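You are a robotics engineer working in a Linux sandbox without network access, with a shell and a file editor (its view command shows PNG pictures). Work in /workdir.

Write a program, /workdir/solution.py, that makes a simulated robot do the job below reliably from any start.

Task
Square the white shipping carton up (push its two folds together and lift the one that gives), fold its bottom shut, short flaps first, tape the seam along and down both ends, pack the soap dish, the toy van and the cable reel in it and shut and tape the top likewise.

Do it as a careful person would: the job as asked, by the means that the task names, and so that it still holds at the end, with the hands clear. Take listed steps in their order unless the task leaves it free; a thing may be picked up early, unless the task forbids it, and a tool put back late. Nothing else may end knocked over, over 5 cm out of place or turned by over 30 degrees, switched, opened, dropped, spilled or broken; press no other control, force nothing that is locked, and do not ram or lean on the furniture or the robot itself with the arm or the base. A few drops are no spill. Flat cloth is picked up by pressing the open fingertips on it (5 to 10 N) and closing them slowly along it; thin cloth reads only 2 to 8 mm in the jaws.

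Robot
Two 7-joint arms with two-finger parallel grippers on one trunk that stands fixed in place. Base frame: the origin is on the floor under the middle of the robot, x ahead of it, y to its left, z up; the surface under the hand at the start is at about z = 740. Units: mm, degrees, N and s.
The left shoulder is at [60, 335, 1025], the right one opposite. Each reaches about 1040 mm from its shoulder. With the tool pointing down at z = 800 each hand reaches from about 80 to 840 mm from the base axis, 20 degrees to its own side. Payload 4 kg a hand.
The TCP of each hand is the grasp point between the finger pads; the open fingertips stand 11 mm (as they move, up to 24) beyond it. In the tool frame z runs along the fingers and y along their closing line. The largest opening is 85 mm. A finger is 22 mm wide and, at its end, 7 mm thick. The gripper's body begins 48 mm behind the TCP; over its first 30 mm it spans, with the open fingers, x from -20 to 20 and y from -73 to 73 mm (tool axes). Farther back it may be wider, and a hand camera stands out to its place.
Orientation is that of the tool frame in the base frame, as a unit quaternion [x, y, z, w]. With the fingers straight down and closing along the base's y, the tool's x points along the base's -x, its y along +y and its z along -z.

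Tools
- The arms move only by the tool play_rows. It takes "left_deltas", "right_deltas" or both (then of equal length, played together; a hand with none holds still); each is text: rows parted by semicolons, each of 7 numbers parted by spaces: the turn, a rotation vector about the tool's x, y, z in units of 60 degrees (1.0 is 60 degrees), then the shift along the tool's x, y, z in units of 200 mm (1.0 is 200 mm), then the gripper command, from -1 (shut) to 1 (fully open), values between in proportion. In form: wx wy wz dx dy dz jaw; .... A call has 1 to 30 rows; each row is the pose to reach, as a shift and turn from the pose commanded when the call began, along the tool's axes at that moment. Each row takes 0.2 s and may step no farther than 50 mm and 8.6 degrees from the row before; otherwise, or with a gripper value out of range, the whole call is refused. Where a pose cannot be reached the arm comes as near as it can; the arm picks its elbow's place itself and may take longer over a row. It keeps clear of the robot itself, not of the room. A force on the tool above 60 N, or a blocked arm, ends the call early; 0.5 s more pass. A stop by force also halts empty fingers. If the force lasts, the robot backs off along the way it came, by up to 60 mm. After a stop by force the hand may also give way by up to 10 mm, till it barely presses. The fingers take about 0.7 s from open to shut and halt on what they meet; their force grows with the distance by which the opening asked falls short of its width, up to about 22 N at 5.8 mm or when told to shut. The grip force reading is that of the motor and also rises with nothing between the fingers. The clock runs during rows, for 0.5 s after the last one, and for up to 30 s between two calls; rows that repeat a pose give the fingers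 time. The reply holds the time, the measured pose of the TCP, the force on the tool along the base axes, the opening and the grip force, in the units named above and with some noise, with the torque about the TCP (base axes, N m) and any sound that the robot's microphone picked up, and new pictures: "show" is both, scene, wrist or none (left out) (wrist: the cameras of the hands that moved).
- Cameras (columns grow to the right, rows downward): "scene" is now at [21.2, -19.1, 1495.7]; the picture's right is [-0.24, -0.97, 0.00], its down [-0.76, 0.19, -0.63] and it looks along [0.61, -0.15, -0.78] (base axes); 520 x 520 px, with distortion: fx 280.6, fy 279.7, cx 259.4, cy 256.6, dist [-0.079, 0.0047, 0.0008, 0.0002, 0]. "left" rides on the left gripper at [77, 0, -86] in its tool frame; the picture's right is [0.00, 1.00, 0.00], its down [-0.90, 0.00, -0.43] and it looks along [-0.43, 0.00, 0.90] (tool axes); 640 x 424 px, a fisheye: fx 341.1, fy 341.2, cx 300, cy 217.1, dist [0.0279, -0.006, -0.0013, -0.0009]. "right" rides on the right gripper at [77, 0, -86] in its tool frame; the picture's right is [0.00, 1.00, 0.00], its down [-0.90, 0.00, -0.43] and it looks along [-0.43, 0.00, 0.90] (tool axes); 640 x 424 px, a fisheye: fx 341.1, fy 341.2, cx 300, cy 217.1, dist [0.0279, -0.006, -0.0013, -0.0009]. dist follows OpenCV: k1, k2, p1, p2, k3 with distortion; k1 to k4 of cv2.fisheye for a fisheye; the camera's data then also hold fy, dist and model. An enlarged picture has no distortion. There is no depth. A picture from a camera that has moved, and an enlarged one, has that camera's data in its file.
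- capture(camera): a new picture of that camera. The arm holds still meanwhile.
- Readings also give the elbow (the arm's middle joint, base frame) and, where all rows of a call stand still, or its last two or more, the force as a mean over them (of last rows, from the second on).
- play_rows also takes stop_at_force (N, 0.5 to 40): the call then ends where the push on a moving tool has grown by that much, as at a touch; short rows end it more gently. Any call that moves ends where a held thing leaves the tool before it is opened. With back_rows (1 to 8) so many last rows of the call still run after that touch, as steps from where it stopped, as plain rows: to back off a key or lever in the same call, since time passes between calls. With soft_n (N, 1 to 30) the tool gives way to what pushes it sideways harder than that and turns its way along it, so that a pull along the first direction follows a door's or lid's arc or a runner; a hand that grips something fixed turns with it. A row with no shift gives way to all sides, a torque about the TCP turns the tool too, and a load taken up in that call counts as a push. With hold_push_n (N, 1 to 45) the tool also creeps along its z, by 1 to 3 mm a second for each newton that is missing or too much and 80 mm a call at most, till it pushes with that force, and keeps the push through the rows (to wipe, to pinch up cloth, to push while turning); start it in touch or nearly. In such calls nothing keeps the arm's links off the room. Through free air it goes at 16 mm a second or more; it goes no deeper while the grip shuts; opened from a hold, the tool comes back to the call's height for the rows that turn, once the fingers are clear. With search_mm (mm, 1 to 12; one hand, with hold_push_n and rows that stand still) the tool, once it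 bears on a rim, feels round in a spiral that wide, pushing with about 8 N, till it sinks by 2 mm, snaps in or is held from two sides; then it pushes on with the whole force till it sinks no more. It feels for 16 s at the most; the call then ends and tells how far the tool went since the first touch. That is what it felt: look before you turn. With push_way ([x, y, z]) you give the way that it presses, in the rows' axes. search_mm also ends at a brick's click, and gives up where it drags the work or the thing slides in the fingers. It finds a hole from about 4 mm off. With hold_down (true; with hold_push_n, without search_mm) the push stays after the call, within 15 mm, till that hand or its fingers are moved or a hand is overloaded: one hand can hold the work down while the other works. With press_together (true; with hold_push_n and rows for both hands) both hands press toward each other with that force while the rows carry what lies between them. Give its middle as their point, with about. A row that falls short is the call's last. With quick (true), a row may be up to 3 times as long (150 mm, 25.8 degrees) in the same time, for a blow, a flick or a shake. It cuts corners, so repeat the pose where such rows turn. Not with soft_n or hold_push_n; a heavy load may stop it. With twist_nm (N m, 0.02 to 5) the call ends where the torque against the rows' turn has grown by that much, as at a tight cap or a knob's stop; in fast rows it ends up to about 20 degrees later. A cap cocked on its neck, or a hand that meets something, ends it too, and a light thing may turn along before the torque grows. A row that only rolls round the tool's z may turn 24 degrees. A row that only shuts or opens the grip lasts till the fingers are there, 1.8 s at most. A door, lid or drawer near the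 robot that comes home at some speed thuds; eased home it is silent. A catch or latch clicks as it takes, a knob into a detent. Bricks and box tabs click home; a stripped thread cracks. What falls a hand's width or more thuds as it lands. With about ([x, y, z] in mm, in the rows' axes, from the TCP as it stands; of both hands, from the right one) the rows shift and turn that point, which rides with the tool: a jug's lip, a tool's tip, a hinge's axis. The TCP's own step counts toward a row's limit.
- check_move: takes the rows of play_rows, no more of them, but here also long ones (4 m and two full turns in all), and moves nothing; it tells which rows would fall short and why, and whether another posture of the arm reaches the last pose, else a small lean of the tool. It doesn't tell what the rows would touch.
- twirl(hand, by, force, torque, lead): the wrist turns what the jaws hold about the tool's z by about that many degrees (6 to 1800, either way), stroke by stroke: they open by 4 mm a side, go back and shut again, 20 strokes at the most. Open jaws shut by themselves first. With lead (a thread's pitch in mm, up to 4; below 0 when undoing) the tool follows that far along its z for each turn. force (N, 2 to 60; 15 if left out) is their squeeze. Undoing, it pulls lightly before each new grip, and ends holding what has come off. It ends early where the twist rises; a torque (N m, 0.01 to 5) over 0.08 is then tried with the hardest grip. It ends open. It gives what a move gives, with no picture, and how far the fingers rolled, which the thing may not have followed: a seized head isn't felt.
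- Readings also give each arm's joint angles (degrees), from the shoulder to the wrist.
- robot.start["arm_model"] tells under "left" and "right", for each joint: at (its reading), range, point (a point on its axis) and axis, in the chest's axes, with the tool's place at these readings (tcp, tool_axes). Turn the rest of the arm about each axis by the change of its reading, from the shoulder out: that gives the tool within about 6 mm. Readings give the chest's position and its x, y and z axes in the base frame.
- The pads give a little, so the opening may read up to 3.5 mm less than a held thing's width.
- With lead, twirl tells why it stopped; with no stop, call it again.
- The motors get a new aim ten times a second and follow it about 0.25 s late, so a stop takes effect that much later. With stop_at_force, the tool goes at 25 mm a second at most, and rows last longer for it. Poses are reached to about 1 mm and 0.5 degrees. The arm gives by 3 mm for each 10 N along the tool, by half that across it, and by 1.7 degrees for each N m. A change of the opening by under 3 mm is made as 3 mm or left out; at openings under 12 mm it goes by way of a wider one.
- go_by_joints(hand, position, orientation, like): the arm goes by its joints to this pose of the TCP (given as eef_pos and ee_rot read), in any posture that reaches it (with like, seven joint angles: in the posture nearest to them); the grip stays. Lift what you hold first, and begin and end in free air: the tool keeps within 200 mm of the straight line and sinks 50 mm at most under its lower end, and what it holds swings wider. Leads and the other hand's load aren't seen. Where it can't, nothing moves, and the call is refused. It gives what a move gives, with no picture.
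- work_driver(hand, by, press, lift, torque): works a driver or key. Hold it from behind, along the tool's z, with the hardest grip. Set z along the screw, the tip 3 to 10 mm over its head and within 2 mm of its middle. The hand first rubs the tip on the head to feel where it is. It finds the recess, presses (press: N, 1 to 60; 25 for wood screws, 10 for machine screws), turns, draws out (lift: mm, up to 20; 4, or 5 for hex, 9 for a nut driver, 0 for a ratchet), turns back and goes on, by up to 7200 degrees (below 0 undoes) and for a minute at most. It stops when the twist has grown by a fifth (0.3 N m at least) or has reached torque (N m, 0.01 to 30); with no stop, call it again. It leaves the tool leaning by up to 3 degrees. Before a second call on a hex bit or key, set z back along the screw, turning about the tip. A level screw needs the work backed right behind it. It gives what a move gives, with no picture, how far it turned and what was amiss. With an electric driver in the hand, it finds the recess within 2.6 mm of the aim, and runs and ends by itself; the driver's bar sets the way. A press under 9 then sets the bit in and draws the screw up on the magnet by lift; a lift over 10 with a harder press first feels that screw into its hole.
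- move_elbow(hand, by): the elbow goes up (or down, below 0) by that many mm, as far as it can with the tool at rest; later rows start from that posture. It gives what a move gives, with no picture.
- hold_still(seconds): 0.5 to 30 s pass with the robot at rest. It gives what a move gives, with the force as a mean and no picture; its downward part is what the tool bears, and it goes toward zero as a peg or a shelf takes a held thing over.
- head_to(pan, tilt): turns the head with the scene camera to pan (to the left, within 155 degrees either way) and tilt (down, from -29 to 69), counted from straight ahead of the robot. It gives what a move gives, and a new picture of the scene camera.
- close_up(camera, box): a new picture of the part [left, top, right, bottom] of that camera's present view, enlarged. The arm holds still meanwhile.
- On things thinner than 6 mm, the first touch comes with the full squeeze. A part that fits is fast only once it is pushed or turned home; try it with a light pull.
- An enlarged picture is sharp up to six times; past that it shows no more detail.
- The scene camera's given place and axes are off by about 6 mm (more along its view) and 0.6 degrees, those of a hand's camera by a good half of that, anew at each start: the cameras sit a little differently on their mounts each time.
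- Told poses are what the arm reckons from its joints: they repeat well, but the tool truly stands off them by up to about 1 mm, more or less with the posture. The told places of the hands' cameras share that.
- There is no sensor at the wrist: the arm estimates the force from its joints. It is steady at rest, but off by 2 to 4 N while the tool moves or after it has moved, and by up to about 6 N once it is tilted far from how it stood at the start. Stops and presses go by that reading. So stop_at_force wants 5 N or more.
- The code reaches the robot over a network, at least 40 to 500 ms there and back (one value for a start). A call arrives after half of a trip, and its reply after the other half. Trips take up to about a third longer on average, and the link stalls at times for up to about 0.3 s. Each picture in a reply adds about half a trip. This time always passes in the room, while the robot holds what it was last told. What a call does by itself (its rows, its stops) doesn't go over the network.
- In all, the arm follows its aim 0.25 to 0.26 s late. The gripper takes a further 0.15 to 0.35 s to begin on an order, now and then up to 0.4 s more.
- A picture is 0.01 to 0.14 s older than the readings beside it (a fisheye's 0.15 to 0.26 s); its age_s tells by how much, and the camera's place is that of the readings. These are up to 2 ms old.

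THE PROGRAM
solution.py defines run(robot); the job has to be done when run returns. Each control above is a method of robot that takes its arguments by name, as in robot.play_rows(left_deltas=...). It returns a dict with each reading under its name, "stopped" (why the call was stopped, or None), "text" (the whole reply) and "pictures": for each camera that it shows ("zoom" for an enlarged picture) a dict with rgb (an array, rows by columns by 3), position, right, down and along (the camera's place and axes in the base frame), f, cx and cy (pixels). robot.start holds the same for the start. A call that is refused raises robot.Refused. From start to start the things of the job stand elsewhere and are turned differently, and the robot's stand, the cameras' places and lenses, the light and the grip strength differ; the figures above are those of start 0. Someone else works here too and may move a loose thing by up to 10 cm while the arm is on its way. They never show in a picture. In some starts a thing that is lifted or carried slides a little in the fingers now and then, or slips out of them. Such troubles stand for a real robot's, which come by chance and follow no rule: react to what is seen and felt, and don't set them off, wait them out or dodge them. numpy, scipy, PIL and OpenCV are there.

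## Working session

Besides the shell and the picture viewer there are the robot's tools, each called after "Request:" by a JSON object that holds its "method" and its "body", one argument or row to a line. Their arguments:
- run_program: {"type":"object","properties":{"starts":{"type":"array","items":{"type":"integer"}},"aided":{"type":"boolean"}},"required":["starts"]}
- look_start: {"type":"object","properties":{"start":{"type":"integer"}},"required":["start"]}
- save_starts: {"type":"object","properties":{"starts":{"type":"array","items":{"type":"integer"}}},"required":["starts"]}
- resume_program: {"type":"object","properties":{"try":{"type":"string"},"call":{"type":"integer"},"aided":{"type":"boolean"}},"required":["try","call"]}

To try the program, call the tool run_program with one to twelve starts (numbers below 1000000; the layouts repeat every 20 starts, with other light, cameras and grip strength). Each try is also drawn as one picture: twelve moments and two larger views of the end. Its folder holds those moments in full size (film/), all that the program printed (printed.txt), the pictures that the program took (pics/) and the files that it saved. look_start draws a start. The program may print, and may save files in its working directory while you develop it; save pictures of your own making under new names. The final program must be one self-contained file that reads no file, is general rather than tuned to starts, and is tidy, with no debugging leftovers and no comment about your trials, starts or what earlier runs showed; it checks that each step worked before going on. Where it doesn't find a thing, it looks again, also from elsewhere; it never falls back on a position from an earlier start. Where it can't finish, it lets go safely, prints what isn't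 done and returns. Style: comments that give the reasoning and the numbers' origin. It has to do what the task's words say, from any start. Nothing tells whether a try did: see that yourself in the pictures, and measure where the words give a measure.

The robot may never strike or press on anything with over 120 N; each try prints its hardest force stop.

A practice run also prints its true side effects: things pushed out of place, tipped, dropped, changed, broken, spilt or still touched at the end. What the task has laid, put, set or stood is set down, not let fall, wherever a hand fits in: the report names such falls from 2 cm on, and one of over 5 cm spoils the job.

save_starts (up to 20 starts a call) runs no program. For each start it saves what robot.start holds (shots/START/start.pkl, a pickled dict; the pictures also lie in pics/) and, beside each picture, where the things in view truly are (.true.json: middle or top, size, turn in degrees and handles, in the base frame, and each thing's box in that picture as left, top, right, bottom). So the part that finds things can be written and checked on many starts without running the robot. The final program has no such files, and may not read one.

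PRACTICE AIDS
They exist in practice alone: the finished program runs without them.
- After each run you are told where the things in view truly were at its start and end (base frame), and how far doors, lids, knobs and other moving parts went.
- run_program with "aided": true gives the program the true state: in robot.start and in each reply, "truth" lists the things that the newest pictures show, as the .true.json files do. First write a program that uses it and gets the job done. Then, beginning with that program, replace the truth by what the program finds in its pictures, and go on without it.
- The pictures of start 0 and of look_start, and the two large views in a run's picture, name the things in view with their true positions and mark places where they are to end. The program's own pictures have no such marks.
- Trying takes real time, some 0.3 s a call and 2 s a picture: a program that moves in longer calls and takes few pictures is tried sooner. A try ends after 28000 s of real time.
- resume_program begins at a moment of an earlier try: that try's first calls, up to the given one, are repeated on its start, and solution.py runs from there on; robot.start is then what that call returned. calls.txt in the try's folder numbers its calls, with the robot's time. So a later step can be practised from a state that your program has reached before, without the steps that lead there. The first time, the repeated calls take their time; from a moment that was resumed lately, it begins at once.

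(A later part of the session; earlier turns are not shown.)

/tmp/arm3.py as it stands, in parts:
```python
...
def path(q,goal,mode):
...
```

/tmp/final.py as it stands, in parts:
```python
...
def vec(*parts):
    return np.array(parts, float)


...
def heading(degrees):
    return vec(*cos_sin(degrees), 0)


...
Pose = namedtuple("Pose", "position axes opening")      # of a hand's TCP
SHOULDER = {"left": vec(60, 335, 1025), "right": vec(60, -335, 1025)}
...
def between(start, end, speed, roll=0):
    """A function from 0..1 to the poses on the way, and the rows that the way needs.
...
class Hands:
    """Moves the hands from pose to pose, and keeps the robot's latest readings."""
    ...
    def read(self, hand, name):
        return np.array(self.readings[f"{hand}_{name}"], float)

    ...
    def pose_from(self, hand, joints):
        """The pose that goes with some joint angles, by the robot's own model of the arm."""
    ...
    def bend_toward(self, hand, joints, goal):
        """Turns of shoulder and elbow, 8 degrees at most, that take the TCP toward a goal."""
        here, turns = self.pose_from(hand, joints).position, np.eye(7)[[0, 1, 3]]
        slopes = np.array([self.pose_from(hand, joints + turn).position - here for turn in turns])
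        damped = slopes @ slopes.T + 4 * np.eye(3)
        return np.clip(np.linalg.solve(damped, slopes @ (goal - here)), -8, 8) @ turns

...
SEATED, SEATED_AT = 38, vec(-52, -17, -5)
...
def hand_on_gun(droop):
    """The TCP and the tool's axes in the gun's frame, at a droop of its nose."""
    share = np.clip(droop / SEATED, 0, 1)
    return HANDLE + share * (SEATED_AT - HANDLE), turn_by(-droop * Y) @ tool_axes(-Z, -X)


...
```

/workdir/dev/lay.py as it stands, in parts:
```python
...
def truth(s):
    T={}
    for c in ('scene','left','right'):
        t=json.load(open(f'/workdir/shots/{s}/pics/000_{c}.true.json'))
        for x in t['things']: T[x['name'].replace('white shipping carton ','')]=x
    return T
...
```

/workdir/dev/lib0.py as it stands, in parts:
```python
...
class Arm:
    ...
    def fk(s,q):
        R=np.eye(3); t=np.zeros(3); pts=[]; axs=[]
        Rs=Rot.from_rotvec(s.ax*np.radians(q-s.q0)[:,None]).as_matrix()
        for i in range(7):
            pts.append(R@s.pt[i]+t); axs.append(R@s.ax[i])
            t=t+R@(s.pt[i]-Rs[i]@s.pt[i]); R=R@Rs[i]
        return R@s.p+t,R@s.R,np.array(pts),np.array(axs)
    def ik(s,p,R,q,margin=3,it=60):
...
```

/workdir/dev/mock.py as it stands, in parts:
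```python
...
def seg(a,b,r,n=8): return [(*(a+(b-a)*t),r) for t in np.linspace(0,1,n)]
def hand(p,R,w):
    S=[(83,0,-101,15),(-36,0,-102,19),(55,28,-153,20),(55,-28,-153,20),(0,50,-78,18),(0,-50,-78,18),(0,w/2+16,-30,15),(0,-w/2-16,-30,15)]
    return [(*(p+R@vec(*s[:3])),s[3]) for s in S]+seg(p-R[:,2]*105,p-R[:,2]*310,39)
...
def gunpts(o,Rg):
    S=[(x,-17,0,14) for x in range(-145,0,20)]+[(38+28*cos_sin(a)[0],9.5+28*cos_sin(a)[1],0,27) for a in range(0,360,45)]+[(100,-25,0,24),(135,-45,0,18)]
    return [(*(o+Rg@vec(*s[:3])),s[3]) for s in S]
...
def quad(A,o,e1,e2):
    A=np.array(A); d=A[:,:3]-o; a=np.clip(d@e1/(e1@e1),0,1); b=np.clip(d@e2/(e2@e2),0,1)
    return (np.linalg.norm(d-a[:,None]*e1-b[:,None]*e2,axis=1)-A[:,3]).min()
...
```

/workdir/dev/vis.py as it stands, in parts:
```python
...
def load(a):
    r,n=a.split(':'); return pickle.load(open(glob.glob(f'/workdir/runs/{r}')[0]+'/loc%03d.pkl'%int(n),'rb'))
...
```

```bash
cd /workdir && cat > dev/e19.py <<'EOF'
import sys; sys.path.insert(0,'/workdir/dev')
import glob,pickle,re,lib0
src=open('/workdir/dev/mock.py').read().split("class Mock")[0]; exec(src)
st=pickle.load(open('/workdir/shots/1/start.pkl','rb')); arm=lib0.Arm(st,'left')
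h=Hands.__new__(Hands); h.robot=type('R',(),{'start':st}); h.readings=st; h.aim={'left':Pose(0,0,0)}
Q=[(116,-45,86,91,4,49,21),(118,-30,106,88,-23,58,42),(122,-33,114,98,150,-48,-125),(-45,25,-43,98,132,-54,-111),(119,-66,69,100,42,53,-8),(13,18,37,103,110,-78,-95),(10,20,30,85,-66,83,68)]
LE=[]
for n in range(20):
    T={**truth(n+20),**truth(n)}; l=T.get('carton leaflet')
    if l: LE.append((n,l))
def clear(p,R,q):
    Rg=R@hand_on_gun(38)[1].T; G=gunpts(p-Rg@SEATED_AT,Rg); pts=arm.fk(q)[2]
    A=seg(pts[1],pts[3],48,10)+seg(pts[3],pts[5],44,8); al=G+hand(p,R,22)+A; m=(999,0)
    for n,l in LE:
        d=heading(l['yaw']); nn=np.cross(Z,d); nn*=-np.sign(nn[0]); c=vec(*l['centre'][:2],740)
        m=min(m,(round(min(quad(al,c-d*210+nn*96*k,d*420,-nn*96*k+Z*265) for k in(1,-1))),n))
    return 'low %.0f'%(min(g[2]-g[3] for g in G)-740),'leaf',m,'com',p+Rg@(vec(38,9.5,0)-SEATED_AT),'ymin %.0f'%min(g[1]-g[3] for g in G),'wr %.0f'%np.linalg.norm(p-R[:,2]*310-SHOULDER['left'])
if __name__=='__main__':
  print([(n,np.round(l['centre'][:2]),l['yaw']) for n,l in LE])
  spot=vec(450,470,1020); goal=vec(*eval(sys.argv[1]))
  for q in [Q[int(k)] for k in sys.argv[2]]:
    q=vec(*q); p,R,_,_=arm.fk(q); a=Pose(p,R,0); f,n=between(a,a._replace(position=spot),100)
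    for k in range(n):
        t=f((k+1)/n); q,err=arm.ik(t.position,t.axes,q)
    print('start',q,*clear(t.position,t.axes,q))
    count=int(abs(q-goal).max()/12)+1; bend=0
    for j in np.linspace(q,goal,count+1)[1:]:
        bend=bend+h.bend_toward('left',j+bend,spot); P=h.pose_from('left',j+bend)
        print('   ',j+bend,P.position,P.axes[:,2]*10,*clear(P.position,P.axes,j+bend))
EOF
python3 dev/e19.py "(-40,25,-30,100,10,55,-100)" 0235
```

```text
[(1, array([765., 146.]), -83.0), (2, array([696., 157.]), -90.0), (4, array([692.,  93.]), -92.0), (7, array([729., 163.]), -89.0), (8, array([750.,  50.]), -90.0), (9, array([771., 103.]), -97.0), (10, array([786.,  23.]), -89.0), (12, array([712., 254.]), -91.0), (13, array([783.,  90.]), -91.0), (14, array([721., 148.]), -90.0), (15, array([800.,  12.]), -98.0), (16, array([684.,  45.]), -89.0), (17, array([708.,  77.]), -92.0), (18, array([738.,  22.]), -87.0), (19, array([752.,  -8.]), -70.0)]
start [ 84. -69.  87.  98.  15.  68.  45.] low 81 leaf (206, 2) com [402. 431. 950.] ymin 386 wr 495
    [ 78. -70.  78. 102.  14.  67.  33.] [ 425.  457. 1065.] [ 4. -8. -5.] low 129 leaf (238, 2) com [379. 409. 998.] ymin 362 wr 475
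    [ 71. -68.  69. 107.  14.  66.  22.] [ 390.  446. 1101.] [ 5. -7. -5.] low 168 leaf (283, 2) com [ 347.  393. 1037.] ymin 344 wr 450
    [ 55. -53.  60. 111.  14.  65.  11.] [ 353.  455. 1117.] [ 5. -5. -7.] low 181 leaf (340, 2) com [ 313.  405. 1048.] ymin 353 wr 429
    [ 39. -37.  51. 111.  13.  64.   0.] [ 342.  480. 1128.] [ 5. -2. -8.] low 197 leaf (355, 2) com [ 309.  429. 1056.] ymin 376 wr 429
    [ 29. -22.  42. 109.  13.  63. -11.] [ 370.  474. 1126.] [ 4.  0. -9.] low 203 leaf (320, 2) com [ 338.  425. 1052.] ymin 372 wr 441
    [ 21.  -7.  33. 106.  12.  62. -22.] [ 409.  468. 1099.] [ 3.  2. -9.] low 186 leaf (267, 2) com [ 378.  420. 1024.] ymin 369 wr 456
    [ 12.   8.  24. 103.  12.  61. -33.] [ 441.  468. 1033.] [  1.   3. -10.] low 135 leaf (213, 2) com [407. 416. 962.] ymin 368 wr 468
    [  2.  11.  15. 102.  12.  60. -44.] [ 449.  471. 1018.] [  1.   2. -10.] low 118 leaf (185, 2) com [429. 412. 948.] ymin 364 wr 470
    [ -7.  10.   6. 103.  11.  59. -56.] [ 449.  471. 1015.] [  1.   2. -10.] low 114 leaf (168, 2) com [445. 406. 947.] ymin 359 wr 467
    [-16.  10.  -3. 103.  11.  58. -67.] [ 449.  470. 1015.] [  1.   2. -10.] low 115 leaf (152, 2) com [462. 403. 951.] ymin 339 wr 463
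    [-25.  10. -12. 104.  11.  57. -78.] [ 449.  470. 1016.] [  1.   2. -10.] low 120 leaf (138, 2) com [479. 403. 956.] ymin 324 wr 460
    [-34.  10. -21. 104.  10.  56. -89.] [ 450.  469. 1016.] [  2.   1. -10.] low 127 leaf (124, 2) com [495. 407. 962.] ymin 315 wr 457
    [ -44.   10.  -30.  104.   10.   55. -100.] [ 451.  469. 1016.] [  2.   1. -10.] low 138 leaf (114, 2) com [510. 414. 968.] ymin 313 wr 454
start [  90.  -47.  119.   96.  164.  -72. -104.] low 82 leaf (211, 2) com [399. 432. 951.] ymin 388 wr 503
    [  75.  -49.  107.  104.  152.  -62. -104.] [ 457.  479. 1089.] [ 6. -7. -3.] low 157 leaf (182, 2) com [ 430.  418. 1023.] ymin 368 wr 464
    [  57.  -42.   96.  112.  140.  -53. -103.] [ 445.  507. 1152.] [ 8. -5. -3.] low 221 leaf (191, 2) com [ 442.  441. 1085.] ymin 387 wr 423
    [  39.  -28.   84.  121.  129.  -43. -103.] [ 443.  523. 1155.] [ 9. -3. -4.] low 218 leaf (196, 12) com [ 453.  462. 1084.] ymin 409 wr 380
    [  27.  -15.   73.  129.  117.  -33. -103.] [ 451.  519. 1095.] [ 8. -1. -5.] low 153 leaf (188, 12) com [ 461.  463. 1021.] ymin 410 wr 336
    [  22.   -9.   61.  137.  105.  -23. -102.] [ 446.  480. 1031.] [ 8.  0. -6.] low 91 leaf (177, 2) com [453. 421. 958.] ymin 369 wr 290
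    [  18.   -8.   50.  140.   93.  -13. -102.] [ 448.  475. 1017.] [ 7.  1. -7.] low 77 leaf (163, 2) com [460. 416. 944.] ymin 365 wr 277
    [  15.   -8.   39.  140.   81.   -4. -102.] [ 448.  474. 1016.] [ 7.  2. -7.] low 77 leaf (155, 2) com [466. 416. 944.] ymin 366 wr 273
    [  11.   -8.   27.  139.   69.    6. -101.] [ 446.  472. 1018.] [ 7.  3. -7.] low 80 leaf (149, 2) com [471. 416. 947.] ymin 367 wr 280
    [   5.   -7.   16.  135.   57.   16. -101.] [ 445.  470. 1021.] [ 6.  3. -7.] low 85 leaf (145, 2) com [475. 415. 951.] ymin 369 wr 298
    [  -2.   -5.    4.  130.   46.   26. -101.] [ 443.  468. 1024.] [ 5.  4. -8.] low 92 leaf (140, 2) com [479. 415. 955.] ymin 371 wr 325
    [ -13.   -2.   -7.  123.   34.   35. -101.] [ 441.  468. 1026.] [ 4.  4. -8.] low 102 leaf (137, 2) com [484. 415. 962.] ymin 361 wr 362
    [ -27.    1.  -19.  115.   22.   45. -100.] [ 434.  469. 1024.] [ 3.  3. -9.] low 115 leaf (136, 2) com [485. 416. 966.] ymin 340 wr 401
    [ -45.    6.  -30.  108.   10.   55. -100.] [ 426.  468. 1020.] [  2.   1. -10.] low 137 leaf (137, 2) com [486. 415. 970.] ymin 316 wr 438
start [-75.  37. -34.  95. 146. -78. -87.] low 81 leaf (206, 2) com [401. 431. 950.] ymin 386 wr 495
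    [-78.  32. -33. 103. 134. -67. -88.] [ 476.  484. 1028.] [ 6. -6. -5.] low 90 leaf (172, 2) com [442. 431. 959.] ymin 381 wr 455
    [-81.  24. -33. 112. 123. -56. -89.] [ 489.  506. 1039.] [ 7. -4. -5.] low 99 leaf (156, 12) com [471. 447. 968.] ymin 394 wr 413
    [-81.  15. -33. 120. 112. -45. -90.] [ 491.  516. 1042.] [ 8. -2. -6.] low 101 leaf (149, 12) com [486. 458. 969.] ymin 405 wr 369
    [-77.   6. -32. 129. 100. -34. -91.] [ 480.  508. 1036.] [ 8. -0. -6.] low 93 leaf (156, 12) com [484. 452. 960.] ymin 399 wr 325
    [-70.  -2. -32. 137.  89. -23. -92.] [ 453.  483. 1015.] [ 7.  1. -7.] low 72 leaf (163, 2) com [462. 429. 939.] ymin 378 wr 279
    [-61.  -6. -32. 139.  78. -11. -94.] [ 448.  475. 1017.] [ 7.  2. -7.] low 73 leaf (158, 2) com [463. 424. 939.] ymin 374 wr 269
    [-52.  -7. -32. 138.  66.  -0. -95.] [ 447.  471. 1020.] [ 7.  3. -7.] low 77 leaf (152, 2) com [468. 421. 943.] ymin 374 wr 274
    [-45.  -6. -31. 135.  55.  11. -96.] [ 446.  469. 1022.] [ 6.  3. -7.] low 81 leaf (146, 2) com [473. 418. 947.] ymin 372 wr 291
    [-40.  -4. -31. 130.  44.  22. -97.] [ 444.  468. 1023.] [ 5.  4. -8.] low 88 leaf (141, 2) com [479. 416. 953.] ymin 372 wr 319
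    [-38.  -2. -31. 123.  33.  33. -98.] [ 442.  469. 1024.] [ 4.  4. -8.] low 100 leaf (136, 2) com [485. 415. 960.] ymin 362 wr 357
    [-40.   2. -30. 116.  21.  44. -99.] [ 434.  470. 1020.] [ 3.  3. -9.] low 113 leaf (136, 2) com [485. 416. 963.] ymin 339 wr 397
    [ -45.    7.  -30.  108.   10.   55. -100.] [ 422.  469. 1015.] [  2.   1. -10.] low 132 leaf (139, 2) com [481. 416. 965.] ymin 316 wr 435
start [ -26.   36.   43.   97.  121. -106.  -61.] low 80 leaf (206, 2) com [402. 432. 949.] ymin 387 wr 494
    [-30.  31.  38. 105. 113. -94. -64.] [ 478.  486. 1028.] [ 6. -6. -5.] low 85 leaf (164, 12) com [447. 438. 952.] ymin 390 wr 454
    [-33.  24.  32. 114. 105. -83. -67.] [ 495.  504. 1045.] [ 7. -5. -5.] low 102 leaf (134, 12) com [482. 451. 969.] ymin 399 wr 413
    [-36.  17.  27. 122.  97. -71. -69.] [ 500.  515. 1060.] [ 8. -3. -4.] low 118 leaf (122, 12) com [501. 458. 985.] ymin 405 wr 369
    [-37.  11.  22. 130.  89. -60. -72.] [ 492.  513. 1061.] [ 9. -2. -4.] low 122 leaf (124, 12) com [504. 453. 989.] ymin 400 wr 325
    [-36.   5.  17. 138.  81. -48. -75.] [ 472.  494. 1041.] [ 9. -0. -5.] low 104 leaf (137, 2) com [490. 431. 973.] ymin 379 wr 279
    [-34.   1.  12. 144.  73. -37. -78.] [ 451.  474. 1017.] [ 8.  0. -6.] low 82 leaf (145, 2) com [472. 410. 951.] ymin 358 wr 248
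    [-31.  -3.   6. 144.  66. -25. -81.] [ 448.  472. 1018.] [ 8.  1. -6.] low 83 leaf (148, 2) com [473. 410. 952.] ymin 359 wr 247
    [-28.  -5.   1. 143.  58. -14. -83.] [ 448.  470. 1020.] [ 8.  2. -6.] low 85 leaf (147, 2) com [475. 410. 953.] ymin 361 wr 254
    [-25.  -7.  -4. 140.  50.  -2. -86.] [ 447.  469. 1021.] [ 7.  2. -7.] low 87 leaf (143, 2) com [478. 410. 955.] ymin 362 wr 270
    [-25.  -6.  -9. 136.  42.   9. -89.] [ 446.  469. 1022.] [ 6.  3. -7.] low 91 leaf (140, 2) com [482. 410. 957.] ymin 364 wr 292
    [-26.  -5. -14. 130.  34.  21. -92.] [ 444.  468. 1023.] [ 5.  3. -8.] low 98 leaf (136, 2) com [485. 411. 961.] ymin 364 wr 323
    [-30.  -2. -20. 123.  26.  32. -94.] [ 442.  469. 1024.] [ 4.  3. -8.] low 107 leaf (133, 2) com [489. 413. 965.] ymin 351 wr 360
    [-36.   2. -25. 115.  18.  44. -97.] [ 437.  470. 1023.] [ 3.  3. -9.] low 120 leaf (132, 2) com [491. 415. 968.] ymin 335 wr 401
    [ -45.    7.  -30.  107.   10.   55. -100.] [ 428.  470. 1018.] [  2.   1. -10.] low 136 leaf (135, 2) com [488. 417. 969.] ymin 317 wr 439
```

```bash
cd /workdir && wc -l src/*.py && cat src/g_tape.py
```

```text
   74 src/a_geom.py
  173 src/b_things.py
  156 src/c_vision.py
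  281 src/d_motion.py
   64 src/e_scene.py
  316 src/f_carton.py
  338 src/g_tape.py
  172 src/h_pack.py
   91 src/i_job.py
 1665 total
# ---------------------------------------------------------------- taping

ROLLER = vec(141.5, -50.5, 0)   # its axle, in the gun's frame
ROLLER_RADIUS = 12
HANDLE = vec(-40, -17, 3)       # where the fingers close, just behind the roll
# Held there, the gun can turn nose down in the jaws till its handle rests against the hand.
# It is worked like that: it is steady, and it keeps the wrist away from the shoulder.
SEATED, SEATED_AT = 38, vec(-52, -17, -5)
GUN_HIGH = HIGH + 120           # the drooping nose hangs that far under the fingertips
# How far the held gun gives at its roller, in mm/N: along the handle, and across it.
GIVE = vec(1 / 1.5, 1 / 0.38)
# A face of the carton: the way to press on it (along the seam, upward), the force, and the
# step in mm by which to feel for it. Tape takes from 4 N on; 8 N on a wall open the jaws.
Face = namedtuple("Face", "way force step")
FIRST_WALL = Face(vec(1, 0), 5.2, 2)
SEAM = Face(vec(0, -1), 6.5, 1.5)
LAST_WALL = Face(vec(-1, 0), 5.2, 2)


def hand_on_gun(droop):
    """The TCP and the tool's axes in the gun's frame, at a droop of its nose."""
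    share = np.clip(droop / SEATED, 0, 1)
    return HANDLE + share * (SEATED_AT - HANDLE), turn_by(-droop * Y) @ tool_axes(-Z, -X)


def on_gun(place, grip, height=0, opening=0, droop=0, lean=0, camera=-1):
    """The left hand at a point of a gun that lies at a place; with a droop, only the nose is
    on the table. The hand leans toward the nose, and has its camera on that side (1) or not."""
    origin, along, across = table_frame(place)
    nose = vec(150, 0, -GUN_HALF)
    offset = turn_by(droop * Y) @ (grip - nose) + (nose[0], 0, height)
    axes = turn_by(lean * across) @ tool_axes(-Z, camera * along)
    return {"left": Pose(origin + offset @ [along, across, Z], axes, opening)}


def take_handle(hands, pose):
    hands.travel(all_moved(pose, 70 * Z))
    if hands.go(pose, stop_at_force=12) or not 18 < hands.grip("left", 0) < 26:     # it reads 22
        hands.grip("left", pose["left"].opening)
        raise Trouble("the tape gun's handle was not caught")
    hands.laden.add("left")


class GunRescue:
    """Brings a gun that has slipped from the hand back to its place, hub up."""

    LANE = vec(410, 455, 90)    # left of the carton, where the gun has room to be turned

    def __init__(self, hands, scene):
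        self.hands, self.scene, self.gun = hands, scene, FallenGun()

    def bring_to(self, home):
        """Looks, does what the gun needs next, and looks again."""
        for _ in range(8):
            seen = self.scene.approach(self.gun, self.scene.find(self.gun, vec(470, 380, 0), 400),
                                       lambda at: looking_at("left", at[0] + 40, at[1]))
            place = vec(*self.gun.points(vec(0, 0, 0), seen)[:2], seen[2])
            goal, side = (self.LANE, -1) if self.gun.turned(seen) else (home, 1)
            if self.gun.turned(seen) % 180:
                self.topple(seen[:3])
            elif np.linalg.norm(place[:2] - goal[:2]) > 25 or abs(wrap(place[2] - goal[2])) > 10:
                self.drag(place, goal, vec(-85, -17 * side, 0))
            elif goal is self.LANE:
                self.turn_over(place)
            else:
                return
        raise Trouble("the tape gun does not come to lie hub up")

    @staticmethod
    def within_reach(place, grip, mean_heading):
        """Near the table's edge and far out the hand has to lean, for its wrist's sake.
        Its camera takes the side that faces away from the shoulder."""
        lean = min(sorted(range(-40, 41, 5), key=abs),
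                   key=lambda lean: strain("left", on_gun(place, grip, lean=lean)["left"], 280))
        outward = heading(mean_heading) @ (table_frame(place)[0] - SHOULDER["left"])
        return {"lean": lean, "camera": 1 if outward > 0 else -1}

    def lead(self, grasp, *stations):
        """Takes the handle, leads it through some stations, and lets go."""
        take_handle(self.hands, grasp)
        try:
            self.hands.go(*stations, stop_at_force=25)
        finally:
            self.hands.laden.discard("left")
            self.hands.grip("left", 55)
            self.hands.retreat()

    def topple(self, place):
        """Pushes against the roll's side, high up, toward the lane and off the table's edge."""
        side = np.sign((self.LANE - place)[:2] @ table_frame(place)[2][:2]) or 1
        how = self.within_reach(place, vec(0, -70 * side, 96), place[2])
        start, end = (on_gun(place, vec(0, y * side, 96), **how) for y in (-70, 45))
        self.hands.travel(all_moved(start, 90 * Z))
        self.hands.go(start, end, stop_at_force=12)

    def drag(self, place, goal, grip):
        """Over the table: to the lane, round about the gun's middle, and on to the goal."""
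        turns = place[2] + np.linspace(0, wrap(goal[2] - place[2]), 12)
        how = self.within_reach(place, grip, turns.mean())
        way = [place, *(vec(*self.LANE[:2], turn) for turn in turns), goal]
        self.lead(on_gun(place, grip, 0, 55, **how),
                  *(on_gun(spot, grip, 3, **how) for spot in way), on_gun(goal, grip, **how))

    def turn_over(self, place):
        """End over end. Held by the handle's end, the gun is swung down and 25 degrees past
        upright. With its nose on the table it then turns in the jaws as it is laid down."""
        def at(droop, lean, height=0):
            return on_gun(self.LANE + (0, 0, 180), vec(-125, -17, 0), height, 0, droop, lean, 1)

        grasp = on_gun(place, vec(-125, 17, -1))
        arc = [at(droop, np.interp(droop, (5, 55), (0, -115))) for droop in range(75, -1, -5)]
        self.lead(on_gun(place, vec(-125, 17, -1), 0, 55), all_moved(grasp, 150 * Z),
                  at(75, 0, 35), at(75, -115, 35), *arc)


class HeldGun(Thing):
    """The gun in a hand. Its place is (x, y, droop, z), with x, y and z counted from where
    that droop would put it: they take up the camera's error and any slide in the jaws."""

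    def __init__(self, hand):
        super().__init__(GUN.name, GUN.colour, GUN.shape, range(-24, 31, 6))
        self.hand = hand

    def points(self, points, droop):
        tcp, axes = hand_on_gun(droop)
        return self.hand.position + (points - tcp) @ axes @ self.hand.axes.T

    def solids(self, place):
        return [self.points(solid - GUN_HALF * Z, place[2]) + place[[0, 1, 3]]
                for solid in self.shape]


class TapeGun:
    """The left hand works the gun while the right hand holds the flaps down."""

    # Above the carton and side-on to the head, with the gun's nose toward the right hand.
    SHOWN = Pose(vec(380, 120, 1150), tool_axes(-Z, heading(105)), 0)

    def __init__(self, hands, scene, carton):
        self.hands, self.scene, self.carton = hands, scene, carton
        self.home = None        # where it belongs
        self.at_home = True
        self.droop, self.jaws = 0, 0
        self.free = None        # the force reading with the roller out of touch
        self.felt = vec(0, 0)   # how much farther the carton is felt: along the seam and the gun
        self.strips = 0         # laid on the present seam

    # ------------------------------------------------------------ taking it, putting it back

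    @staticmethod
    def grasp_pose(place, height=0, opening=55, droop=0):
        return on_gun(place, hand_on_gun(droop)[0], height, opening, droop)

    def fetch(self):
        hands, self.at_home = self.hands, False
        self.home = self.scene.approach(GUN, self.home, lambda at: self.grasp_pose(at, 190, 85))
        take_handle(hands, self.grasp_pose(self.home))
        self.droop = SEATED
        hands.go(75, self.grasp_pose(self.home, 150, 0))

    def seat(self):
        """A weak grip lets the gun droop by its own weight. Else the right hand presses on
        the roll's side till the handle meets the left hand. A gun that has slid down in the
        jaws droops farther by itself, and less under that finger."""
        hands, held, nose = self.hands, HeldGun(self.SHOWN), -self.SHOWN.axes[:, 0]

        def finger(droop, gap=0):
            point = held.points(vec(75, 9.5, 28 + gap), droop)
            return {"right": tips_at(point, leaning(nose, 30, nose))}

        for force in (6, 8, 10, None):
            hands.travel({"left": self.SHOWN}, GUN_HIGH)
            seen = locate(self.scene.overview(), held, vec(0, 0, 20, 0), 30)
            if seen is None:
                raise Trouble("the tape gun is not to be seen in the hand")
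            self.droop, self.jaws = seen[2], hands.pose("left").opening
            if abs(self.droop - SEATED) < 3.7:
                return
            if force and self.droop < SEATED:
                hands.travel(finger(self.droop, 30), self.SHOWN.position[2] + 60)
                hands.go(*(finger(droop) for droop in np.linspace(self.droop, SEATED + 8, 8)),
                         stop_at_force=force)
                hands.go(finger(SEATED, 50))
        raise Trouble("the tape gun has slid in the jaws")

    def put_back(self):
        """Nose first, and then down round the nose till the gun lies flat."""
        hands = self.hands
        hands.unwind("left", GUN_HIGH + 60)     # taping leaves the wrist turned over
        hands.travel(self.grasp_pose(self.home, 25, 0, self.droop), GUN_HIGH)
        hands.go(*(self.grasp_pose(self.home, 0, 0, droop)
                   for droop in np.linspace(self.droop, 0, 7)), stop_at_force=20)
        hands.laden.discard("left")
        self.at_home = True
        hands.grip("left", 55)
        hands.go(self.grasp_pose(self.home, 120))

    # ------------------------------------------------------------ laying tape

    def roller_at(self, u, z, pitch, push=(0, 0)):
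        """The pose that puts the roller on the seam's line, u along it from the middle and
        z above the shut flaps. The gun points up by pitch from the way along the seam.
        Push is the force that the roller is to press with, along the seam and upward."""
        centre, along, across = self.carton.frame()
        c, s = cos_sin(pitch)
        gun = np.column_stack([along * c + Z * s, along * s - Z * c, across])
        force = along * push[0] + Z * push[1]
        roller = (centre + along * (u + self.felt[0]) + Z * (SHUT + z) + gun[:, 0] * self.felt[1]
                  + gun[:, :2] @ (GIVE * (force @ gun[:, :2])))
        tcp, axes = hand_on_gun(self.droop)
        return {"left": Pose(roller + gun @ (tcp - ROLLER), gun @ axes, 0)}

    def holder_at(self, u, z, aside=0, opening=70, place=None):
        """The right hand's fingertips, one on each long flap."""
        centre, along, across = self.carton.frame(place)
        point = centre + along * u + Z * (SHUT + z) - across * aside
        return {"right": tips_at(point, tool_axes(-Z, along), opening)}

    def hold_down(self, u):
        """13 mm of overtravel gives 15 N, which shuts the flaps and pins the carton."""
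        self.hands.go(self.holder_at(u, 50, opening=60), 80, self.holder_at(u, 5, opening=60),
                      30, self.holder_at(u, -13, opening=60))
        if not 4 < self.hands.held_back("right")[2] < 16:
            raise Trouble("the flaps do not lie flat under the hand")

    def pressing(self, face):
        way = face.way @ [self.carton.frame()[1], Z]
        return (self.free - self.hands.read("left", "force")) @ way

    def roll(self, face, spots, landing=True):
        """Rolls over spots 20 mm apart. Tape comes off the roll with a rip at about each.

        Till that is heard the roller goes in step by step, but to little more than its
        force, and not so far that the gun prises the jaws open. When it lands on a face it
        begins eight steps short, and allows for the force reading's error.
        """
        hands, deeper = self.hands, face.step * face.way * (1, -1)
        if landing:
            self.free = hands.read("left", "force")
            self.felt = self.felt - 8 * deeper
        for number, spot in enumerate(spots):
            most = face.force + (2.5 if landing and number == 0 else 0.5)
            since = len(hands.heard)
            for steps in range(22):
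                hands.go(30, self.roller_at(*spot, face.way * face.force))
                if np.linalg.norm(hands.read("left", "force") - self.free) > 22:
                    raise Trouble("the roller is caught on an edge")
                if "rip" in hands.heard[since:]:
                    self.felt = self.felt + deeper * (steps > 0)
                    break
                if self.pressing(face) > most or hands.pose("left").opening > self.jaws + 1.5:
                    self.felt = self.felt - deeper * (steps > 0)
                    break
                self.felt = self.felt + deeper
            else:
                raise Trouble("the roller does not meet the carton")

    def cut(self, u, z, since):
        """Raising the handle brings the blade down on the tape, which parts with a snap."""
        for pitch in (-140, -132, -126, -121, -116, -111):
            if "snap" in self.hands.heard[since:] or self.pressing(LAST_WALL) > 12:
                break
            self.hands.go(30, self.roller_at(u, z, pitch, (-3, 0)))
        return "snap" in self.hands.heard[since:]

    def lay_strip(self):
        """One strip: up the right end wall, along the seam and down the left end wall.

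        The gun's handle keeps away from the holding hand: it stands at -80 degrees at first
        and at -149 in the end, 20 degrees short of where the blade touches. The roller
        would catch on the card's edges, so it passes them without touching.
        """
        hands, at, carton = self.hands, self.roller_at, self.carton
        wall, top = END + CARD + ROLLER_RADIUS, ROLLER_RADIUS
        self.felt = vec(0, 0)
        hands.travel(at(-wall - 22, 60, -82), GUN_HIGH)
        carton.approach(lambda place: self.holder_at(68, 130, opening=85, place=place))
        self.hold_down(68)
        hands.go(100, at(-wall - 22, 60, -82), at(-wall - 22, -50, -80))
        self.roll(FIRST_WALL, [(-wall, z, -80) for z in (-50, -30, -11)])
        hands.go(30, at(-wall - 4, -11, -80), at(-wall - 4, 14, -80), at(-110, 28, -75),
                 at(-90, 28, -70))
        self.roll(SEAM, [(u, top, -70) for u in (-90, -70, -50, -30)])
        carton.shape = Box(carton.shape.centre, 90, 90)
        # The tape now holds the flaps. The right hand goes round the gun, to its other side.
        hands.go(60, self.holder_at(68, 10), 200, self.holder_at(68, 60),
                 self.holder_at(68, 60, 135), self.holder_at(-70, 60, 135))
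        self.roll(SEAM, [(u, top, -74 - 0.6 * (u + 20)) for u in range(-10, 71, 20)], False)
        hands.go(self.holder_at(-70, 60))
        self.hold_down(-70)
        self.roll(SEAM, [(90, top, -130)], False)
        hands.go(40, at(98, 20, -135), at(wall, 20, -142), at(wall + 14, 5, -149),
                 at(wall + 14, -13, -149))
        since = len(hands.heard)
        self.roll(LAST_WALL, [(wall, z, -149) for z in (-13, -31, -50)])
        parted = self.cut(wall, -52, since)
        hands.go(60, at(wall + 30, -52, -125), 150, at(wall + 40, 70, -115))
        hands.go(60, self.holder_at(-70, 10), 200, self.holder_at(-70, 80))
        self.strips += 1
        if not parted:
            raise Trouble("the tape was not cut")

    def is_taped(self):
        """Looks at the brown strip from both ends. It is laid 60 mm down each wall; after
        a second strip, over half of that will do."""
        def stance(place):
            return {hand: moved(pose, 60 * Z)._replace(opening=85)
                    for hand, pose in carton.flap_poses(place, True, 0, 30).items()}

        def taped(view, us, zs):
            """A fit to that one view takes out the error of its camera."""
            centre, along, across = carton.frame(refine([view], carton.shape, carton.place)[0])
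            lines = [centre + block(us, (aside,), SHUT + vec(*zs)) @ [along, across, Z]
                     for aside in (-10, 0, 10)]
            return (view.sample("brown", np.array(lines)) > 0.5).any(axis=0)

        carton = self.carton
        carton.place = self.scene.approach(carton.shape, carton.place, stance)
        depths = (-15, -35, -57) if self.strips == 1 else (-15, -35)
        ends = [taped(view, [side * (END + CARD)], depths)
                for view, side in zip(self.scene.views, (1, -1))]
        seam = [taped(view, range(-90, 91, 20), [0]) for view in self.scene.views]
        return np.all(ends) and np.any(seam, axis=0).all()

    def tape(self):
        """A mishap after the strip was laid doesn't call for another one."""
        if not (self.strips and self.is_taped()):
            self.hands.park(*HANDS)
            self.fetch()
            self.seat()
            self.lay_strip()
            self.hands.park("right")
            self.put_back()
            self.hands.park("left")
            if not self.is_taped():
                raise Trouble("the tape does not cover the seam and both ends")
        self.strips = 0
```

```bash
cd /workdir && cat src/d_motion.py
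```

```text
# ---------------------------------------------------------------- motion

Pose = namedtuple("Pose", "position axes opening")      # of a hand's TCP

SHOULDER = {"left": vec(60, 335, 1025), "right": vec(60, -335, 1025)}
HIGH = TABLE + 310      # here the fingers clear the open carton (243) and the leaflet (265)
PAD = 11                # half a finger's width
ROW_TIME, ROW_TURN, ROWS = 0.2, 8.3, 30     # the limits of play_rows, less a margin
WRIST, REACH = 310, 690     # from the wrist to the TCP, and to the shoulder (735 when straight)
# The hand high up at its own side, the elbow up and outward. Both arms' joints read alike.
USUAL_JOINTS = (-38, 6, -32, 82, 4, 95, 0)


def fingertip(opening):
    """How far the fingertips stand beyond the TCP. They swing on links of 57 mm."""
    return np.sqrt(57 ** 2 - max(opening / 2 - 6.3, 0) ** 2) - 33


def tips_at(point, axes, opening=0, edge=0):
    """The pose with the fingertips at a point: their middle, or with edge = +1 or -1
    their edge on the camera's side or on the other."""
    return Pose(point - axes @ vec(edge * PAD, 0, fingertip(opening)), axes, opening)


def leaning(toward, tilt, camera):
    """Tool axes: fingers down, the wrist leaning one way, the camera on a given side."""
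    c, s = cos_sin(tilt)
    return tool_axes(-Z * c - toward * s, camera)


def moved(pose, by):
    return pose._replace(position=pose.position + by)


def all_moved(poses, by):
    return {hand: moved(pose, by) for hand, pose in poses.items()}


def apart(pose, other):
    """In mm and in degrees."""
    return (np.linalg.norm(other.position - pose.position),
            np.linalg.norm(turn_of(pose.axes.T @ other.axes)))


def lifted(hand, pose, height):
    """The pose raised to a height, and drawn in as far as the arm's reach calls for."""
    pose = moved(pose, Z * max(0, height - pose.position[2]))
    x, y, z = pose.position - WRIST * pose.axes[:, 2] - SHOULDER[hand]
    excess = np.hypot(x, y) - np.sqrt(max(REACH ** 2 - z ** 2, 0))
    return moved(pose, -max(0, excess) * unit(vec(x, y, 0)))


def strain(hand, pose, nearest):
    """By how many mm the wrist is too near its shoulder, or too far from it. The elbow meets
    its stop at 240."""
    distance = np.linalg.norm(pose.position - WRIST * pose.axes[:, 2] - SHOULDER[hand])
    return max(0, nearest - distance, distance - REACH)


def looking_at(hand, x, y):
    """The open hand high above a spot of the table, or aslant if that's out of reach."""
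    spot = vec(max(x, 360), y, TABLE)
    above = lifted(hand, Pose(spot, tool_axes(-Z, X), 85), TABLE + 380)
    return {hand: above._replace(axes=tool_axes(spot - above.position, X))}


def camera_side(hand, point, wanted):
    """The heading next to the wanted one that a hand's camera can take at a point.
    The last joint meets its stops where the camera faces the arm's own shoulder."""
    off = wrap(wanted - heading_of(SHOULDER[hand] - point))
    return wanted + np.copysign(max(0, 35 - abs(off)), off)


def between(start, end, speed, roll=0):
    """A function from 0..1 to the poses on the way, and the rows that the way needs.
    Of the two ways to roll the hand about its fingers it takes the one nearer to roll."""
    _, _, z, w = Rotation.from_matrix(start.axes.T @ end.axes).as_quat()
    roll += wrap(np.degrees(2 * np.arctan2(z, w)) - roll)
    swing = turn_of(start.axes.T @ end.axes @ turn_by(-roll * Z))
    shift = end.position - start.position
    rows = max(np.linalg.norm(shift) / (speed * ROW_TIME),
               np.hypot(np.linalg.norm(swing), roll) / ROW_TURN)

    def pose_at(t):
        axes = start.axes @ turn_by(t * swing) @ turn_by(t * roll * Z)
        return Pose(start.position + t * shift, axes, end.opening)

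    return pose_at, max(1, int(np.ceil(rows - 1e-3)))


class Hands:
    """Moves the hands from pose to pose, and keeps the robot's latest readings."""

    def __init__(self, robot):
        self.robot, self.readings = robot, dict(robot.start)
        self.aim = {hand: self.pose(hand) for hand in HANDS}    # as last commanded
        self.laden = set()      # the hands that hold something in their jaws
        self.heard = ""         # all sounds so far
        self.camera_error = {hand: self.calibrate(hand) for hand in HANDS}
        self.camera_error["scene"] = vec(0, 0, 0)

    def calibrate(self, hand):
        """A hand's camera may sit 10 mm off its told place. The open fingers in its first
        picture show by how much, along that picture's axes."""
        view, fingers = View(self.robot.start["pictures"][hand]), Fingers(self.pose(hand))
        shift, share = refine([view], fingers, refine([view], fingers, vec(0, 0, 0))[0])
        return view.axes @ fingers.hand.axes @ shift * (share > fingers.enough)

    def call(self, control, **arguments):
        try:
            reply = getattr(self.robot, control)(**arguments)
        except self.robot.Refused as refusal:
            raise Trouble(f"{control} was refused: {refusal}") from refusal
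        self.readings.update(reply)
        self.heard += "".join(re.findall(r"heard:(.*)", reply["text"]))
        return reply

    def read(self, hand, name):
        return np.array(self.readings[f"{hand}_{name}"], float)

    def pose(self, hand):
        axes = Rotation.from_quat(self.read(hand, "ee_rot")).as_matrix()
        return Pose(self.read(hand, "eef_pos"), axes, float(self.read(hand, "grip_width")))

    def held_back(self, hand):
        """How far the hand stands off its aim. The arm is a spring of about 1.6 N/mm."""
        return self.read(hand, "eef_pos") - self.aim[hand].position

    def resync(self, *hands):
        for hand in hands:
            self.aim[hand] = self.pose(hand)._replace(opening=self.aim[hand].opening)

    def wait(self, seconds):
        self.call("hold_still", seconds=seconds)

    def look(self, *cameras):
        self.wait(0.5)      # a picture is up to 0.26 s older than its camera's place
        return [View(self.call("capture", camera=name)["pictures"][name], self.camera_error[name])
                for name in cameras]

    def rows_through(self, stations):
        used = [hand for hand in HANDS if any(hand in s for s in stations if isinstance(s, dict))]
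        rows, speed = [{hand: self.aim[hand] for hand in used}], 200
        for station in stations:
            if isinstance(station, dict):
                ways = {hand: between(pose, station.get(hand, pose), speed)
                        for hand, pose in rows[-1].items()}
                count = max(needed for _, needed in ways.values())
                rows += [{hand: pose_at((k + 1) / count) for hand, (pose_at, _) in ways.items()}
                         for k in range(count)]
            else:
                speed = station
        return rows[1:]

    def deltas(self, hand, rows):
        start = self.aim[hand]
        return ";".join(" ".join(f"{value:.5f}" for value in (
            *turn_of(start.axes.T @ row[hand].axes) / 60,
            *(row[hand].position - start.position) @ start.axes / 200,
            np.clip(row[hand].opening / 42.5 - 1, -1, 1))) for row in rows)

    def go(self, *stations, **options):
        """Moves through stations, each a dict of poses by hand. A number among them sets
        the speed in mm/s from there on. Returns whether stop_at_force ended the move."""
        rows = self.rows_through(stations)
        while rows:
            batch = rows[:ROWS]
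            deltas = {f"{hand}_deltas": self.deltas(hand, batch) for hand in batch[0]}
            reply = self.call("play_rows", **deltas, **options)
            self.aim.update(batch[-1])
            stop = reply["stopped"] or "".join(re.findall(r".*out of reach.*", reply["text"]))
            if not stop:
                rows = rows[ROWS:]
                continue
            self.resync(*HANDS)     # a stop makes the measured poses the commanded ones
            if "as much as was asked" in stop:
                return True
            if "left the tool" not in stop:
                raise (OutOfReach if "out of reach" in stop else Trouble)(stop)
            if any(f"{hand} hand" in stop for hand in self.laden):
                raise Trouble(stop)
            # Half-open fingers that stop pressing on card are taken for a lost grip.
            rows = self.rows_through(rows[int(re.search(r"row (\d+)", stop)[1]) - 1:])
        return False

    def grip(self, hand, opening):
        """Opens or shuts a hand, and returns the opening that it came to."""
        self.go({hand: self.aim[hand]._replace(opening=opening)})
        self.wait(0.5)
        return self.pose(hand).opening

    def pose_from(self, hand, joints):
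        """The pose that goes with some joint angles, by the robot's own model of the arm."""
        arm = self.robot.start["arm_model"][hand]
        position, axes = np.array(arm["tcp"]), np.transpose(arm["tool_axes"])
        for k in reversed(range(len(joints))):
            turn = turn_by(np.multiply(arm["axis"][k], joints[k] - arm["at"][k]))
            position, axes = arm["point"][k] + turn @ (position - arm["point"][k]), turn @ axes
        chest = np.transpose(self.readings["chest axes"])
        return Pose(self.readings["chest position"] + chest @ position, chest @ axes,
                    self.aim[hand].opening)

    def bend_toward(self, hand, joints, goal):
        """Turns of shoulder and elbow, 8 degrees at most, that take the TCP toward a goal."""
        here, turns = self.pose_from(hand, joints).position, np.eye(7)[[0, 1, 3]]
        slopes = np.array([self.pose_from(hand, joints + turn).position - here for turn in turns])
        damped = slopes @ slopes.T + 4 * np.eye(3)
        return np.clip(np.linalg.solve(damped, slopes @ (goal - here)), -8, 8) @ turns

    def unwind(self, hand, height=HIGH + 100):
        """Leads an arm that the rows have wound up back to its usual posture, above the table.

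        go_by_joints may find no long way, least of all past a straight wrist. So it gets
        steps of 12 degrees, and after a refusal the next one. The wrist would swing a load
        high over the carton; shoulder and elbow keep it over the table's side instead.
        """
        with suppress(OutOfReach):
            self.go(240, {hand: lifted(hand, self.aim[hand], height)})
        start, bend = self.read(hand, "joint angles"), 0
        count = int(abs(start - USUAL_JOINTS).max() / 12) + 1
        aside = vec(520, np.copysign(430, SHOULDER[hand][1]), height)
        for joints in np.linspace(start, USUAL_JOINTS, count + 1)[1:]:
            if hand in self.laden:
                bend = bend + self.bend_toward(hand, joints + bend, aside)
            pose, stop = self.pose_from(hand, joints + bend), None
            with suppress(Trouble):
                stop = self.call("go_by_joints", hand=hand, position=pose.position.tolist(),
                                 orientation=Rotation.from_matrix(pose.axes).as_quat().tolist(),
                                 like=(joints + bend).tolist())["stopped"]
                self.aim[hand] = pose
            if stop:
                self.resync(*HANDS)
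                raise Trouble(stop)

    def roll_needed(self, hand, goal):
        """The roll to a pose that doesn't take the camera past the last joint's stops."""
        def rolled(pose, elbow):
            x, y, _ = (elbow - pose.position) @ pose.axes
            return -heading_of((x, y)) % 360

        usual_elbow = SHOULDER[hand] * vec(2.5, 1.15, 1.3)      # above it, a little out
        return rolled(goal, usual_elbow) - rolled(self.aim[hand], self.read(hand, "elbow"))

    def way_over(self, goals, height):
        """Stations up to a height, across, and down to the goals."""
        up = {hand: lifted(hand, self.aim[hand], height) for hand in goals}
        ways = {hand: between(up[hand], lifted(hand, goal, height), 235,
                              self.roll_needed(hand, goal)) for hand, goal in goals.items()}
        count = max(needed for _, needed in ways.values())
        return [up, *({hand: pose_at((k + 1) / count) for hand, (pose_at, _) in ways.items()}
                      for k in range(count)), goals]

    def travel(self, goals, height=HIGH):
        """Takes the hands to their goals; by way of a safe height, unless these are near."""
        near = all(max(apart(self.aim[hand], goal)) < 30 for hand, goal in goals.items())
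        try:
            self.go(240, *([goals] if near else self.way_over(goals, height)))
        except OutOfReach:      # a joint has met its stop
            for hand in goals:
                self.unwind(hand, max(height, HIGH) + 60)
            self.go(240, *self.way_over(goals, height))
        # After a stop the robot's own aim isn't quite known. In free air it shows.
        for hand in goals:
            mm, degrees = apart(self.pose(hand), self.aim[hand])
            if mm > 2.5 or degrees > 1.5:
                self.wait(0.5)
                self.resync(hand)
                self.go({hand: goals[hand]})

    def park(self, *hands):
        """Out of the head camera's way and of each other's, and in the usual posture."""
        self.travel({hand: self.pose_from(hand, USUAL_JOINTS) for hand in hands})
        for hand in hands:
            if abs(self.read(hand, "joint angles") - USUAL_JOINTS).max() > 30:
                self.unwind(hand)

    def retreat(self):
        """Draws each hand back along its fingers, which frees it from any contact."""
        with suppress(OutOfReach):
            self.go(60, {hand: moved(pose, -40 * pose.axes[:, 2])
                         for hand, pose in self.aim.items()})
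```

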